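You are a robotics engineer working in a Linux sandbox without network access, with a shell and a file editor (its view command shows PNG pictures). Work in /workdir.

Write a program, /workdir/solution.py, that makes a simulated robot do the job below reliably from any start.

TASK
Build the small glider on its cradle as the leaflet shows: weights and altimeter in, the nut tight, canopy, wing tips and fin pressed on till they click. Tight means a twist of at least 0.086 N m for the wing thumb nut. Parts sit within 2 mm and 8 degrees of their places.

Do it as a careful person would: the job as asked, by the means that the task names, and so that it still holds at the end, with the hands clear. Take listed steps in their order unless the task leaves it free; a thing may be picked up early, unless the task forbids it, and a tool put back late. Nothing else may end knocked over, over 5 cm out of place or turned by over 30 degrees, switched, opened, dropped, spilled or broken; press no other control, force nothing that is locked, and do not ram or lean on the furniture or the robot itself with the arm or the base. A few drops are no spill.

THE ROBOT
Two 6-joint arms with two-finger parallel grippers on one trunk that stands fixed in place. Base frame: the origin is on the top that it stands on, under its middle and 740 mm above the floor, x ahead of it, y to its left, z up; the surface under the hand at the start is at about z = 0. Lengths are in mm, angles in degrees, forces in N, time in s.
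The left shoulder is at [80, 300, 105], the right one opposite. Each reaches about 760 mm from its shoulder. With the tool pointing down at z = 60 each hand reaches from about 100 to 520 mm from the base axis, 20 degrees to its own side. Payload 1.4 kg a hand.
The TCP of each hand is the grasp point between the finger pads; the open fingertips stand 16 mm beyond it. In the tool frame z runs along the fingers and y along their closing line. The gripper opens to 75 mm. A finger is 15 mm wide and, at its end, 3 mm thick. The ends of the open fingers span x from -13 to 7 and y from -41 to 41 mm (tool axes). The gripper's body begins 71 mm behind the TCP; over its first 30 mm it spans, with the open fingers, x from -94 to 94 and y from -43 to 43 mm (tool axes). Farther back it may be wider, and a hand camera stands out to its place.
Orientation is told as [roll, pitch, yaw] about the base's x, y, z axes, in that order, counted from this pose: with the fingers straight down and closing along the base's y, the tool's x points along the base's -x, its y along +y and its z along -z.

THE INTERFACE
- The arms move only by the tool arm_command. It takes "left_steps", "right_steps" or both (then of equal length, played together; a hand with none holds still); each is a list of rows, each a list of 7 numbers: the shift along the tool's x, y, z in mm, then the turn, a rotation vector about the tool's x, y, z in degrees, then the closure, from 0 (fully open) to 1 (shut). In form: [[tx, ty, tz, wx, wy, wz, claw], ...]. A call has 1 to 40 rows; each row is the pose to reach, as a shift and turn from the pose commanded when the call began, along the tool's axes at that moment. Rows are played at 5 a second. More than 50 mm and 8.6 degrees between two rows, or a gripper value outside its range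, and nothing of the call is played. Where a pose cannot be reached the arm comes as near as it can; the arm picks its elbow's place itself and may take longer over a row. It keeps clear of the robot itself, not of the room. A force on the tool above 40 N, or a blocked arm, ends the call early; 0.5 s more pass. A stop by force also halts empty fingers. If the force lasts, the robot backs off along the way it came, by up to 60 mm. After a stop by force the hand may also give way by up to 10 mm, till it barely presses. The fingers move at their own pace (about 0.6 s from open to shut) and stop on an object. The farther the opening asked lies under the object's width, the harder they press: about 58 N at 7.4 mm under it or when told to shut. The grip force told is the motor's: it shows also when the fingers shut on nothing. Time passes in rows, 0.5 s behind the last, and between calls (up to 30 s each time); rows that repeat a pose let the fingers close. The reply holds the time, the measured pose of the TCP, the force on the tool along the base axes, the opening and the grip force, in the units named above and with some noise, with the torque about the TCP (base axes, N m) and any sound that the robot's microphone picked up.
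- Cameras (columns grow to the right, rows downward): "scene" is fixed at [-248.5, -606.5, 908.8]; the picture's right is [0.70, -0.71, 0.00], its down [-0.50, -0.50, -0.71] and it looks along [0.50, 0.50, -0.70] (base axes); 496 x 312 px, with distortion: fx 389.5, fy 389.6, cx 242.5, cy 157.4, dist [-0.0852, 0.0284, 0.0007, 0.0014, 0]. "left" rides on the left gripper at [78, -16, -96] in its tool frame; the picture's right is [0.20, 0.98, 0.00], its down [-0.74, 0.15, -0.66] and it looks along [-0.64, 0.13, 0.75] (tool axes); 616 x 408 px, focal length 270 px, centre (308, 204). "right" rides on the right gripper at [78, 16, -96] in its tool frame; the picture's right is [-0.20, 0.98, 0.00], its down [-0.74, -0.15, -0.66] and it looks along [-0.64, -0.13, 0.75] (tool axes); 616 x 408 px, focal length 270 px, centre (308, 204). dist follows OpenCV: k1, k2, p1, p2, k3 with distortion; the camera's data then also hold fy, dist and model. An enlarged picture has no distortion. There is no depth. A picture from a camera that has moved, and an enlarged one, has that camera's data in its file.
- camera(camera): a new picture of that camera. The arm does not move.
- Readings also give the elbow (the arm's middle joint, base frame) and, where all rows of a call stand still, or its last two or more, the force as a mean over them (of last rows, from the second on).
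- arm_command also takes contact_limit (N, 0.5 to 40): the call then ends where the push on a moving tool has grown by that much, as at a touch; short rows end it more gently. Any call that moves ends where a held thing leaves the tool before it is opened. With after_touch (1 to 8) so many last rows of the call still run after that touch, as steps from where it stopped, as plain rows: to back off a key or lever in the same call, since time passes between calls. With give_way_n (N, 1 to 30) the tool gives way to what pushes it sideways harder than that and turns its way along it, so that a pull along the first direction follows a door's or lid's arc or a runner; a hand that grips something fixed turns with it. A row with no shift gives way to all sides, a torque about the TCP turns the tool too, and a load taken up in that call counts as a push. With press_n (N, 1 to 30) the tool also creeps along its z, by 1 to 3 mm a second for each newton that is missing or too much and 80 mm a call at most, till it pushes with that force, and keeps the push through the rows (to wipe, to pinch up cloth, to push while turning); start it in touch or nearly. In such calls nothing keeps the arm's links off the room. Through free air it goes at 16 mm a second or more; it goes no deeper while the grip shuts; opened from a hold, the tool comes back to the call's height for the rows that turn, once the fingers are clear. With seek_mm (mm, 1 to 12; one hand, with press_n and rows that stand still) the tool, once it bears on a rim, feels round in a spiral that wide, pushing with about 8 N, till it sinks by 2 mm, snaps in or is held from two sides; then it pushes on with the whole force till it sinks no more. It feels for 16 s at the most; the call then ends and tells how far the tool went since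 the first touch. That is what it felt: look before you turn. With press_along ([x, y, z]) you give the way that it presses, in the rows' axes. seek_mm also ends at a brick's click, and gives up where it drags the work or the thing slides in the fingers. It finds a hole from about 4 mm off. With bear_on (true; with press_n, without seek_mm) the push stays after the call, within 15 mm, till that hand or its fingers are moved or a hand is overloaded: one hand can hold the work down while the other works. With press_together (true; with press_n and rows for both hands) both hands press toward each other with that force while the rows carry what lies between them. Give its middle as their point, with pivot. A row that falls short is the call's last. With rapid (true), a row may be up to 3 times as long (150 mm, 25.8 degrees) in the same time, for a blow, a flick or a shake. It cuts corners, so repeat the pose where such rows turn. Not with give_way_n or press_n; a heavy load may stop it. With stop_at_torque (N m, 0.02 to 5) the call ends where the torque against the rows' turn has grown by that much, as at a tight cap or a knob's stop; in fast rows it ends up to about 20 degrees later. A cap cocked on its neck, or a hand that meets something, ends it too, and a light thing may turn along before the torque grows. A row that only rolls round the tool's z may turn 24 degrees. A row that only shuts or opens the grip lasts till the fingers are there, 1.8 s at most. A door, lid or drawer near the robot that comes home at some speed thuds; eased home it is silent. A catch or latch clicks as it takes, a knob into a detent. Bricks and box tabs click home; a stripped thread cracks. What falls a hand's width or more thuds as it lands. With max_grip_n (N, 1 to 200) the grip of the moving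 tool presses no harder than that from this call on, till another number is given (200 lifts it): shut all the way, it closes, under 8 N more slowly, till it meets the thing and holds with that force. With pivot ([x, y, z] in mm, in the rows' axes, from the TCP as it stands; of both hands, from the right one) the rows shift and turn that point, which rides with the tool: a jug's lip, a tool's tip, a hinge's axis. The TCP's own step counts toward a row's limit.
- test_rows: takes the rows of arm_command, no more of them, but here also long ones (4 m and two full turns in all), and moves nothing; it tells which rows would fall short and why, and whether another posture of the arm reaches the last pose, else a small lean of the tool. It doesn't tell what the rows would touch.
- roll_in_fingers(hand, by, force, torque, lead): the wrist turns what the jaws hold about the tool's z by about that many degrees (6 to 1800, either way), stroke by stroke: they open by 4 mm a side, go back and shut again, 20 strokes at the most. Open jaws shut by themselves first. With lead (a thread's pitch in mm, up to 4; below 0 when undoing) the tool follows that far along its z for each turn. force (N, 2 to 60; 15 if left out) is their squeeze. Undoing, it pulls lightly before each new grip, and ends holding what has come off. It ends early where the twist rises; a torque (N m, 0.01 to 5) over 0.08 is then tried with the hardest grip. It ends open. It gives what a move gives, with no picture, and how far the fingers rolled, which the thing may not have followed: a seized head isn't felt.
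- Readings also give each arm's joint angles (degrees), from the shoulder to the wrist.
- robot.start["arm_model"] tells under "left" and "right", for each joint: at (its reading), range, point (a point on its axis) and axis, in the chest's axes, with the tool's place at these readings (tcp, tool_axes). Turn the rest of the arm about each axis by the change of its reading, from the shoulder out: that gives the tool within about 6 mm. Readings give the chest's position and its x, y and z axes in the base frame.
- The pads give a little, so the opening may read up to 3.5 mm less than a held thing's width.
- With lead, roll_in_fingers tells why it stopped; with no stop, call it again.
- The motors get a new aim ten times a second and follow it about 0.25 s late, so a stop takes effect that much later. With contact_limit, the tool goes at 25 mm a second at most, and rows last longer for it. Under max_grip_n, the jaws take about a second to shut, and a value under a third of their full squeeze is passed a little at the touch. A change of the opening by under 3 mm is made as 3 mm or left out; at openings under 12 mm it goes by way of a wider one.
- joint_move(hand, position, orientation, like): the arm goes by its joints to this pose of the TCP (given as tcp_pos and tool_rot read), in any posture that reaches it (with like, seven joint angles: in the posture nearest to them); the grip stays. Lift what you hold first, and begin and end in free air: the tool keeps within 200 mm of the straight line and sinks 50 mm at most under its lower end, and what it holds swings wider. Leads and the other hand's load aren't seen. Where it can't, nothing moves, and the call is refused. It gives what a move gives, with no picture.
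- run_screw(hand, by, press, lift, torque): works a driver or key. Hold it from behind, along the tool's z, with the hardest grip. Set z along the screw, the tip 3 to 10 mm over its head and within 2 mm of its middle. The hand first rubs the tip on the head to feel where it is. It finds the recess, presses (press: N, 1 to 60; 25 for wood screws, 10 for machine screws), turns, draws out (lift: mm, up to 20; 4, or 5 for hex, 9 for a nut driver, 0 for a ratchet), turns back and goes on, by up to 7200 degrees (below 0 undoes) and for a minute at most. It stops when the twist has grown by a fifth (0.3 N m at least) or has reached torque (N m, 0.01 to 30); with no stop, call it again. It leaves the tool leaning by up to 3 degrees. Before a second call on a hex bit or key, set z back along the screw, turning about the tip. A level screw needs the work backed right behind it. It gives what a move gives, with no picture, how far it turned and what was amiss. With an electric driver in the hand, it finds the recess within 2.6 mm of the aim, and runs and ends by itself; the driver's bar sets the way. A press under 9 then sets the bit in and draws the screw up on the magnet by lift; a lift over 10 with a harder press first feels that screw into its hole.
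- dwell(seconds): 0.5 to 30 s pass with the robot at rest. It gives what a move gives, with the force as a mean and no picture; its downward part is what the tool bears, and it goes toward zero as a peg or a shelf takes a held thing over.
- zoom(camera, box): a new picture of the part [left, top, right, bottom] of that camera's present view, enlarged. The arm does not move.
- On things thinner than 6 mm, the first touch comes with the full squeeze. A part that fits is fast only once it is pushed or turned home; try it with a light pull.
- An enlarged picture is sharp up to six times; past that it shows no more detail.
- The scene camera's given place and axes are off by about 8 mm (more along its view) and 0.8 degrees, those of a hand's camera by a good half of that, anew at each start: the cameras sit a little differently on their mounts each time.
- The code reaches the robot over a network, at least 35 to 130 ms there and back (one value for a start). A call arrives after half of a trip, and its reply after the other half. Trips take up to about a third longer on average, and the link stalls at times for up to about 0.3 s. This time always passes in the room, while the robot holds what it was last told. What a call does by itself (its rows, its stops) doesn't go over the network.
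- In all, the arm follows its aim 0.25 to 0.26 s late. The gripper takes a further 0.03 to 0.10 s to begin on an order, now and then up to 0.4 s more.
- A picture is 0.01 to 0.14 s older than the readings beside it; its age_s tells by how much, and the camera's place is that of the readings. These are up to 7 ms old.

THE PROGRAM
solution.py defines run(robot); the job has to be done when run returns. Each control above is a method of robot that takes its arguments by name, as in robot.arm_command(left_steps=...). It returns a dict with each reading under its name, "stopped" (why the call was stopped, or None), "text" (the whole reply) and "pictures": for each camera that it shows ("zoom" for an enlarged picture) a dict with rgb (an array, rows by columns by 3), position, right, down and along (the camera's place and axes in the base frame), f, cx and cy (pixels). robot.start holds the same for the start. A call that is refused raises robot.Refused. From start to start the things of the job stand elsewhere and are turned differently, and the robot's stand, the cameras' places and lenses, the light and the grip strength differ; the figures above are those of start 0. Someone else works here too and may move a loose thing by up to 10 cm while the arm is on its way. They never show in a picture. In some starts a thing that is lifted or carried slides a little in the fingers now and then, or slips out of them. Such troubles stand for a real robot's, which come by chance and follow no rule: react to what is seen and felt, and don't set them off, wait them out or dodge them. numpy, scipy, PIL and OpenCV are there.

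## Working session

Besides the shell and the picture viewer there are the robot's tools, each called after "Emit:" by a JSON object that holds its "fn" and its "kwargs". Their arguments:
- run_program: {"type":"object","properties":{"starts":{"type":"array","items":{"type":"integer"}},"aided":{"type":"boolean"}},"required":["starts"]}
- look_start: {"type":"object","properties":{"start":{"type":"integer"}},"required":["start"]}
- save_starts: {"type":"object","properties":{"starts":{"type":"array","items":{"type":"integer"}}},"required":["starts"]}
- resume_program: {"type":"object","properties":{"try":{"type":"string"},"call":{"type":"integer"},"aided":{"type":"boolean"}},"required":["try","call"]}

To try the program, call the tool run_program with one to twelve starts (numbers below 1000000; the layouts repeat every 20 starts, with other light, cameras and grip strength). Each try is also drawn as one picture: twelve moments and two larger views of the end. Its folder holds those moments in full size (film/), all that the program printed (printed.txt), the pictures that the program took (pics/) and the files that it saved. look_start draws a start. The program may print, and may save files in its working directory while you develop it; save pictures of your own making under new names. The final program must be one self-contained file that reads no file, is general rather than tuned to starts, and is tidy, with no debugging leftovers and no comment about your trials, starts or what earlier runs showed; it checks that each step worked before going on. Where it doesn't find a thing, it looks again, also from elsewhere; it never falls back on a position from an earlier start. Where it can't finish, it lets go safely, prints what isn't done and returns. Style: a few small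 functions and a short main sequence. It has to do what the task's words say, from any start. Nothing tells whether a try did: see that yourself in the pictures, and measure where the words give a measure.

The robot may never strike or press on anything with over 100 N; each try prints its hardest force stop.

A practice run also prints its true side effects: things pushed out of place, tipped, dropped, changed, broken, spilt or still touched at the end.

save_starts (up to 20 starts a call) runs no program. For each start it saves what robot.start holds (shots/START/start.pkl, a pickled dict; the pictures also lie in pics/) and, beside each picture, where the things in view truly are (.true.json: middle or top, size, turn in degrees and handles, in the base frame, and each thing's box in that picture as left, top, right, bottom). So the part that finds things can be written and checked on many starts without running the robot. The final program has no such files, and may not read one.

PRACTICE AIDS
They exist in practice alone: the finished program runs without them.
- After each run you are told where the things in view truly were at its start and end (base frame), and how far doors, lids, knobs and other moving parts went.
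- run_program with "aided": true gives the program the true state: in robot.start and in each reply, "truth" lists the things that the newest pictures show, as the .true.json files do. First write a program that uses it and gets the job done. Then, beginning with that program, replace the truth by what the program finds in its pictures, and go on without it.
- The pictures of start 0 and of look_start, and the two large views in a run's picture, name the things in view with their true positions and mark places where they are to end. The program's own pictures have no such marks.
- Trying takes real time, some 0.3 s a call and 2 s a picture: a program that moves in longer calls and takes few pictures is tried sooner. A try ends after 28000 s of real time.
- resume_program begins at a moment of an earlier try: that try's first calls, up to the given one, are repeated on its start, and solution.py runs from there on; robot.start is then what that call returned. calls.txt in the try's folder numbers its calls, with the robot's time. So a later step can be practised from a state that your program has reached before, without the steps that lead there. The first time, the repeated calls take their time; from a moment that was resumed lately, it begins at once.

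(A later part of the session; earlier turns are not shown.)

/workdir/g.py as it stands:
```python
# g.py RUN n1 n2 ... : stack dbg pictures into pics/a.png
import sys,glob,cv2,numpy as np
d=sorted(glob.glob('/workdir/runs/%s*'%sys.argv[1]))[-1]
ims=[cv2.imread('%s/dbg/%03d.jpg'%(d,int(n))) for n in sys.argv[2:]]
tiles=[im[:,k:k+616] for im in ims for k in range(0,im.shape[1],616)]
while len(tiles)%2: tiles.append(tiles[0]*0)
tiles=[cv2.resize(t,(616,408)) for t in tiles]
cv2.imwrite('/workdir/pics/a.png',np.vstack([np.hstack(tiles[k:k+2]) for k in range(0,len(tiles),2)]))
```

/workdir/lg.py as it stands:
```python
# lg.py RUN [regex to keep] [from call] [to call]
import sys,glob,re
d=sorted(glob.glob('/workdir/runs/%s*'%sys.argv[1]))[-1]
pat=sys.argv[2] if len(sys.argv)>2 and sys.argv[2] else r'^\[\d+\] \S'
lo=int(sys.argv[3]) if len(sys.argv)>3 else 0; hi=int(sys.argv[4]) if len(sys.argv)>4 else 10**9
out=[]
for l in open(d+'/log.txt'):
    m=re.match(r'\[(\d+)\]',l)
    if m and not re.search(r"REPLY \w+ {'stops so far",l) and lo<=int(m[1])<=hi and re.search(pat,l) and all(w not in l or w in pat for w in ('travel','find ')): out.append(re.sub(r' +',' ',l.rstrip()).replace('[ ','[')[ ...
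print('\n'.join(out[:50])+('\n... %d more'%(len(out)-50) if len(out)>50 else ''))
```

```bash
cd /workdir; python g.py 049_start105 85 89 90; cp pics/a.png pics/b.png; python lg.py 049_start105 '.' 420 476; python g.py 049_start101 14 38 39 40;  grep "find altim" runs/049_start101/log.txt | cut -c1-220
```

```text
[420] look #84 l trust 0.94 [1. 1.8 -0.5 0.1 0. 0. ]
[420] hover 0 [1.93 -4.21 -0.01 -1.28 -2.15 -0.36] above 20.2 lead [-0.11 0. 0.13 -0.27 0.06 0.02]
[421] hover 1 [0.03 -3.49 -0.01 0.13 -1.08 -0.44] above 16.3 lead [-0.31 0.56 0.5 -0.82 -0.13 0.11]
[422] hover 2 [-0.74 -2.73 -0. -0.61 0.3 -0.3 ] above -1.2 lead [-0.34 0.56 0.41 -0.83 0.15 0.04]
[423] hover 3 [-0.11 -2.73 -0. -0.34 0.35 -0.11] above -3.4 lead [-0.4 0.58 0.14 -0.7 0.3 -0.08]
[424] hover 4 [-1.04 -2.85 -0. -0.54 0.48 -0.3 ] above -3.0 lead [-0.44 0.58 -0.05 -0.57 0.58 -0.16]
[425] hover 5 [-0.69 -2.74 -0. -0.42 0.24 -0.34] above -3.3 lead [-0.5 0.53 -0.19 -0.52 0.79 -0.19]
[426] dip above 11.2 [-1.5 -1.8 -11.2 -0.1 1. -0.3] [-3.7 2.8 -1.1] [-0.61 0.2 0.09 -1.14 1.24 -0.26]
[427] dip above 10.5 [-1.2 -1.9 -10.5 0. 0.8 -0.2] [-3. 3.1 2.3] [-0.65 1.36 0.05 -1.15 1.11 -0.26]
[428] dip above 7.6 [-1.8 -1.9 -7.6 0.1 0.7 -0.3] [-0.9 3.3 2.6] [-0.69 1.92 -0. -0.81 1.04 -0.18]
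[429] dip above 2.9 [-1.3 -2.2 -2.9 -0.1 -0. -0.3] [-2.8 3.1 2.3] [-0.75 1.86 0.39 -1.19 0.88 -0.18]
[430] dip above 0.4 [-1.7 -2.7 -0.4 -0.1 -0.1 -0.3] [-1.5 2.6 2.6] [-0.81 1.93 0.29 -0.99 0.88 -0.21]
[431] gap 22.8 24
[434] look #85 l trust 0.90 [0.4 0.5 0.2 -0.2 -0.2 0.1]
[434] grip [-1.46 -0.28 -0.65 0.22 0.55 -0.03] True -1.5
[435] CHECKPOINT p6_0
[435] seat [(np.float64(0.5), 0)]
[440] look #86 l trust 0.92 [2.1 -0.1 -0.2 0.3 0.1 0.2] nut:0.98/127 grip [0. 0. 0. -0.1 -0.1 -0. ]
[440] hover 0 [-3.3 0.31 -0. -2.71 -2.34 -0.08] above 9.0 lead [-0.54 0. -0.08 -0.77 0.97 -0.22]
[441] hover 1 [1.41 6.44 -0. 1.05 -0.26 0.47] above -5.4 lead [-0.42 -0.37 0.11 -0.6 0.63 -0.21]
[442] hover 2 [2.51 4.95 -0. 0.94 -0.01 0.46] above -3.9 lead [-0.25 -0.46 -0.05 -0.29 0.4 -0.17]
[443] hover 3 [0.91 3.4 -0. 0.71 -0.07 0.02] above -1.5 lead [-0.18 -0.46 0.02 -0.2 0.22 -0.04]
[444] hover 4 [1.12 1.16 -0. 0.33 -0.02 -0.06] above -2.6 lead [-0.12 -0.46 -0.03 -0.17 0.15 0.07]
[445] hover 5 [-0.3 0.71 -0. 0.17 -0.17 0.2 ] above -0.5 lead [-0.16 -0.46 0. -0.11 0.03 -0.05]
[448] look #87 l trust 0.91 [-0.5 -0.5 0.2 -0. -0. -0.1] nut:0.97/156 grip [-0. -0.1 -0. 0. 0.1 -0. ]
[448] hover 0 [0.28 1.31 -0. 0.19 -0.22 0.28] above -0.2 lead [-0.16 0. 0. -0.11 0.03 -0.05]
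[449] hover 1 [0.3 -0.09 -0. 0.04 -0.15 0.12] above -1.7 lead [-0.17 0. -0.02 -0.09 -0.04 -0.12]
[452] look #88 l trust 0.90 [-0.4 -0.5 0.4 -0.1 -0.1 -0. ] nut:0.96/155 grip [-0. 0. 0. -0. -0.1 0. ]
[452] hover 0 [0.83 0.43 -0. 0. -0.02 0.18] above -1.4 lead [-0.17 0. -0.02 -0.09 -0.04 -0.12]
[453] hover 1 [0.71 0.11 -0. -0.01 0.1 0.18] above -1.7 lead [-0.13 0. -0.17 0.01 -0.01 -0.16]
[454] hover 2 [-1.12 1.03 -0. 0.23 0.06 -0.07] above 0.8 lead [-0.16 0. -0.07 0.06 -0.04 -0.15]
[455] hover 3 [1.29 -1.03 -0. -0.08 -0.16 -0.16] above -1.4 lead [-0.15 0. -0.12 -0.06 -0.06 -0.05]
[456] hover 4 [1.01 -0.09 -0. -0.03 0.08 -0.06] above -1.0 lead [-0.09 0. -0.21 -0.08 -0.02 0.04]
[457] hover 5 [0.24 -0.17 -0. -0.07 -0.08 0.18] above -0.7 lead [-0.09 0. -0.24 -0.05 -0.04 -0.05]
[460] look #89 l trust 0.90 [0.6 0.9 -0. 0.1 -0. 0.2] nut:0.98/153 grip [-0. 0. -0. -0. 0.2 0. ]
[460] hover 0 [-0.41 -1.27 -0. -0.04 -0.29 -0.1 ] above -0.6 lead [-0.09 0. -0.24 -0.05 -0.04 -0.05]
[461] hover 1 [-0.01 1.14 -0. 0.33 0.02 -0.04] above -0.2 lead [-0.08 0. -0.25 0.02 -0.11 -0. ]
[462] hover 2 [0.34 -0.6 -0. -0.25 -0.17 0.18] above -0.8 lead [-0.09 0. -0.22 -0.05 -0.12 -0.1 ]
[462] dip above 9.2 [0.4 -0.5 -9.2 0.4 0.3 0.2] [-0.4 0.5 -0.9] [-0.1 -0.13 -0.17 -0.16 -0.13 -0.26]
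[463] dip above 5.2 [-0.8 -0.1 -5.2 0.3 0.3 0.3] [-0.3 1.2 0.1] [-0.19 1.11 -0.58 0.56 -0.14 -0.46]
[464] dip above 3.3 [-0.2 0.8 -3.3 0.1 0.2 0.2] [-0.2 1.1 0.6] [-0.02 1.26 -0.35 0.32 -0.05 -0.14]
[465] dip above 3.2 [-0.7 0.6 -3.2 0. 0.1 0.1] [-1. 1.7 1.7] [-0.08 1.49 -0.17 0.2 -0.04 -0.14]
[466] dip above 3.0 [-0.8 0.6 -3. -0.3 0.3 0.1] [-1.5 2.5 2.5] [0.05 1.72 0.02 -0.01 0.32 -0.06]
[467] dip above 2.8 [-0.6 0.9 -2.8 -0.4 0.3 0.2] [-0.7 1.3 3.2] [0.1 2.1 0.04 0.01 0.31 -0.18]
[468] sink above 4.0 push 0.0 [-1.6 0. -4. -0.6 0.2 0. ] [-2.4 2.7 4. ] [-0.07 2.19 0.43 -0.33 0.35 -0.15]
[469] sink above 4.8 push 0.0 [-1.7 0.8 -4.8 -0.2 0.8 0.2] [-0.1 0. 3. ] [0.09 0.28 0.61 -0.45 0.64 -0.27]
[470] sink above 4.6 push 2.5 [-1.9 -0.1 -4.6 0.1 0.8 -0.1] [-0.7 -1.4 5.5] [-0.11 1.35 0.21 0.75 1.58 -0.13]
[471] sink above 3.7 push 5.0 [-1.3 0.1 -3.7 0.1 0.4 0. ] [-0.7 0.8 5.4] [-0.15 1.91 0.97 0.95 2.44 -0.22]
[472] sink above 3.0 push 7.5 [-0.2 1. -3. 0. 0.3 0.2] [-1.1 1.1 7.5] [0.03 2.58 1.6 1.18 3.59 -0.14]
[475] look #90 l trust 0.90 [0.7 -0. 1.8 0. -0.5 -0.1] nut:0.96/151 grip [-0. -0. -0. -0. 0.2 0. ]
... 2 more
[18] find altimeter [[1.0, 0.96, 1.0], [1.0, 0.96, 1.0], [0.79, 0.79, 1.0]] flipped 1.00 [-53.5 130.3   8.8  -0.   -0.   11.7] #6
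[32] find altimeter [[1.27, 0.82, 0.72], [1.27, 0.82, 0.72], [0.59, 0.59, 0.69]] flipped 1.27 [-53.9 129.6   8.8   0.    0.   11.5] #13
[175] find altimeter [[0.89, 0.82, 1.0], [0.83, 0.82, 1.0], [0.55, 0.55, 1.0]] flipped 0.83 [-45.  129.8   8.8   0.    0.   12.1] #41
[179] find altimeter [[1.25, 0.84, 0.79], [1.09, 0.76, 0.8], [0.85, 0.59, 0.8]] flipped 1.09 [-45.  129.8   8.8   0.    0.   12.1] #43
```

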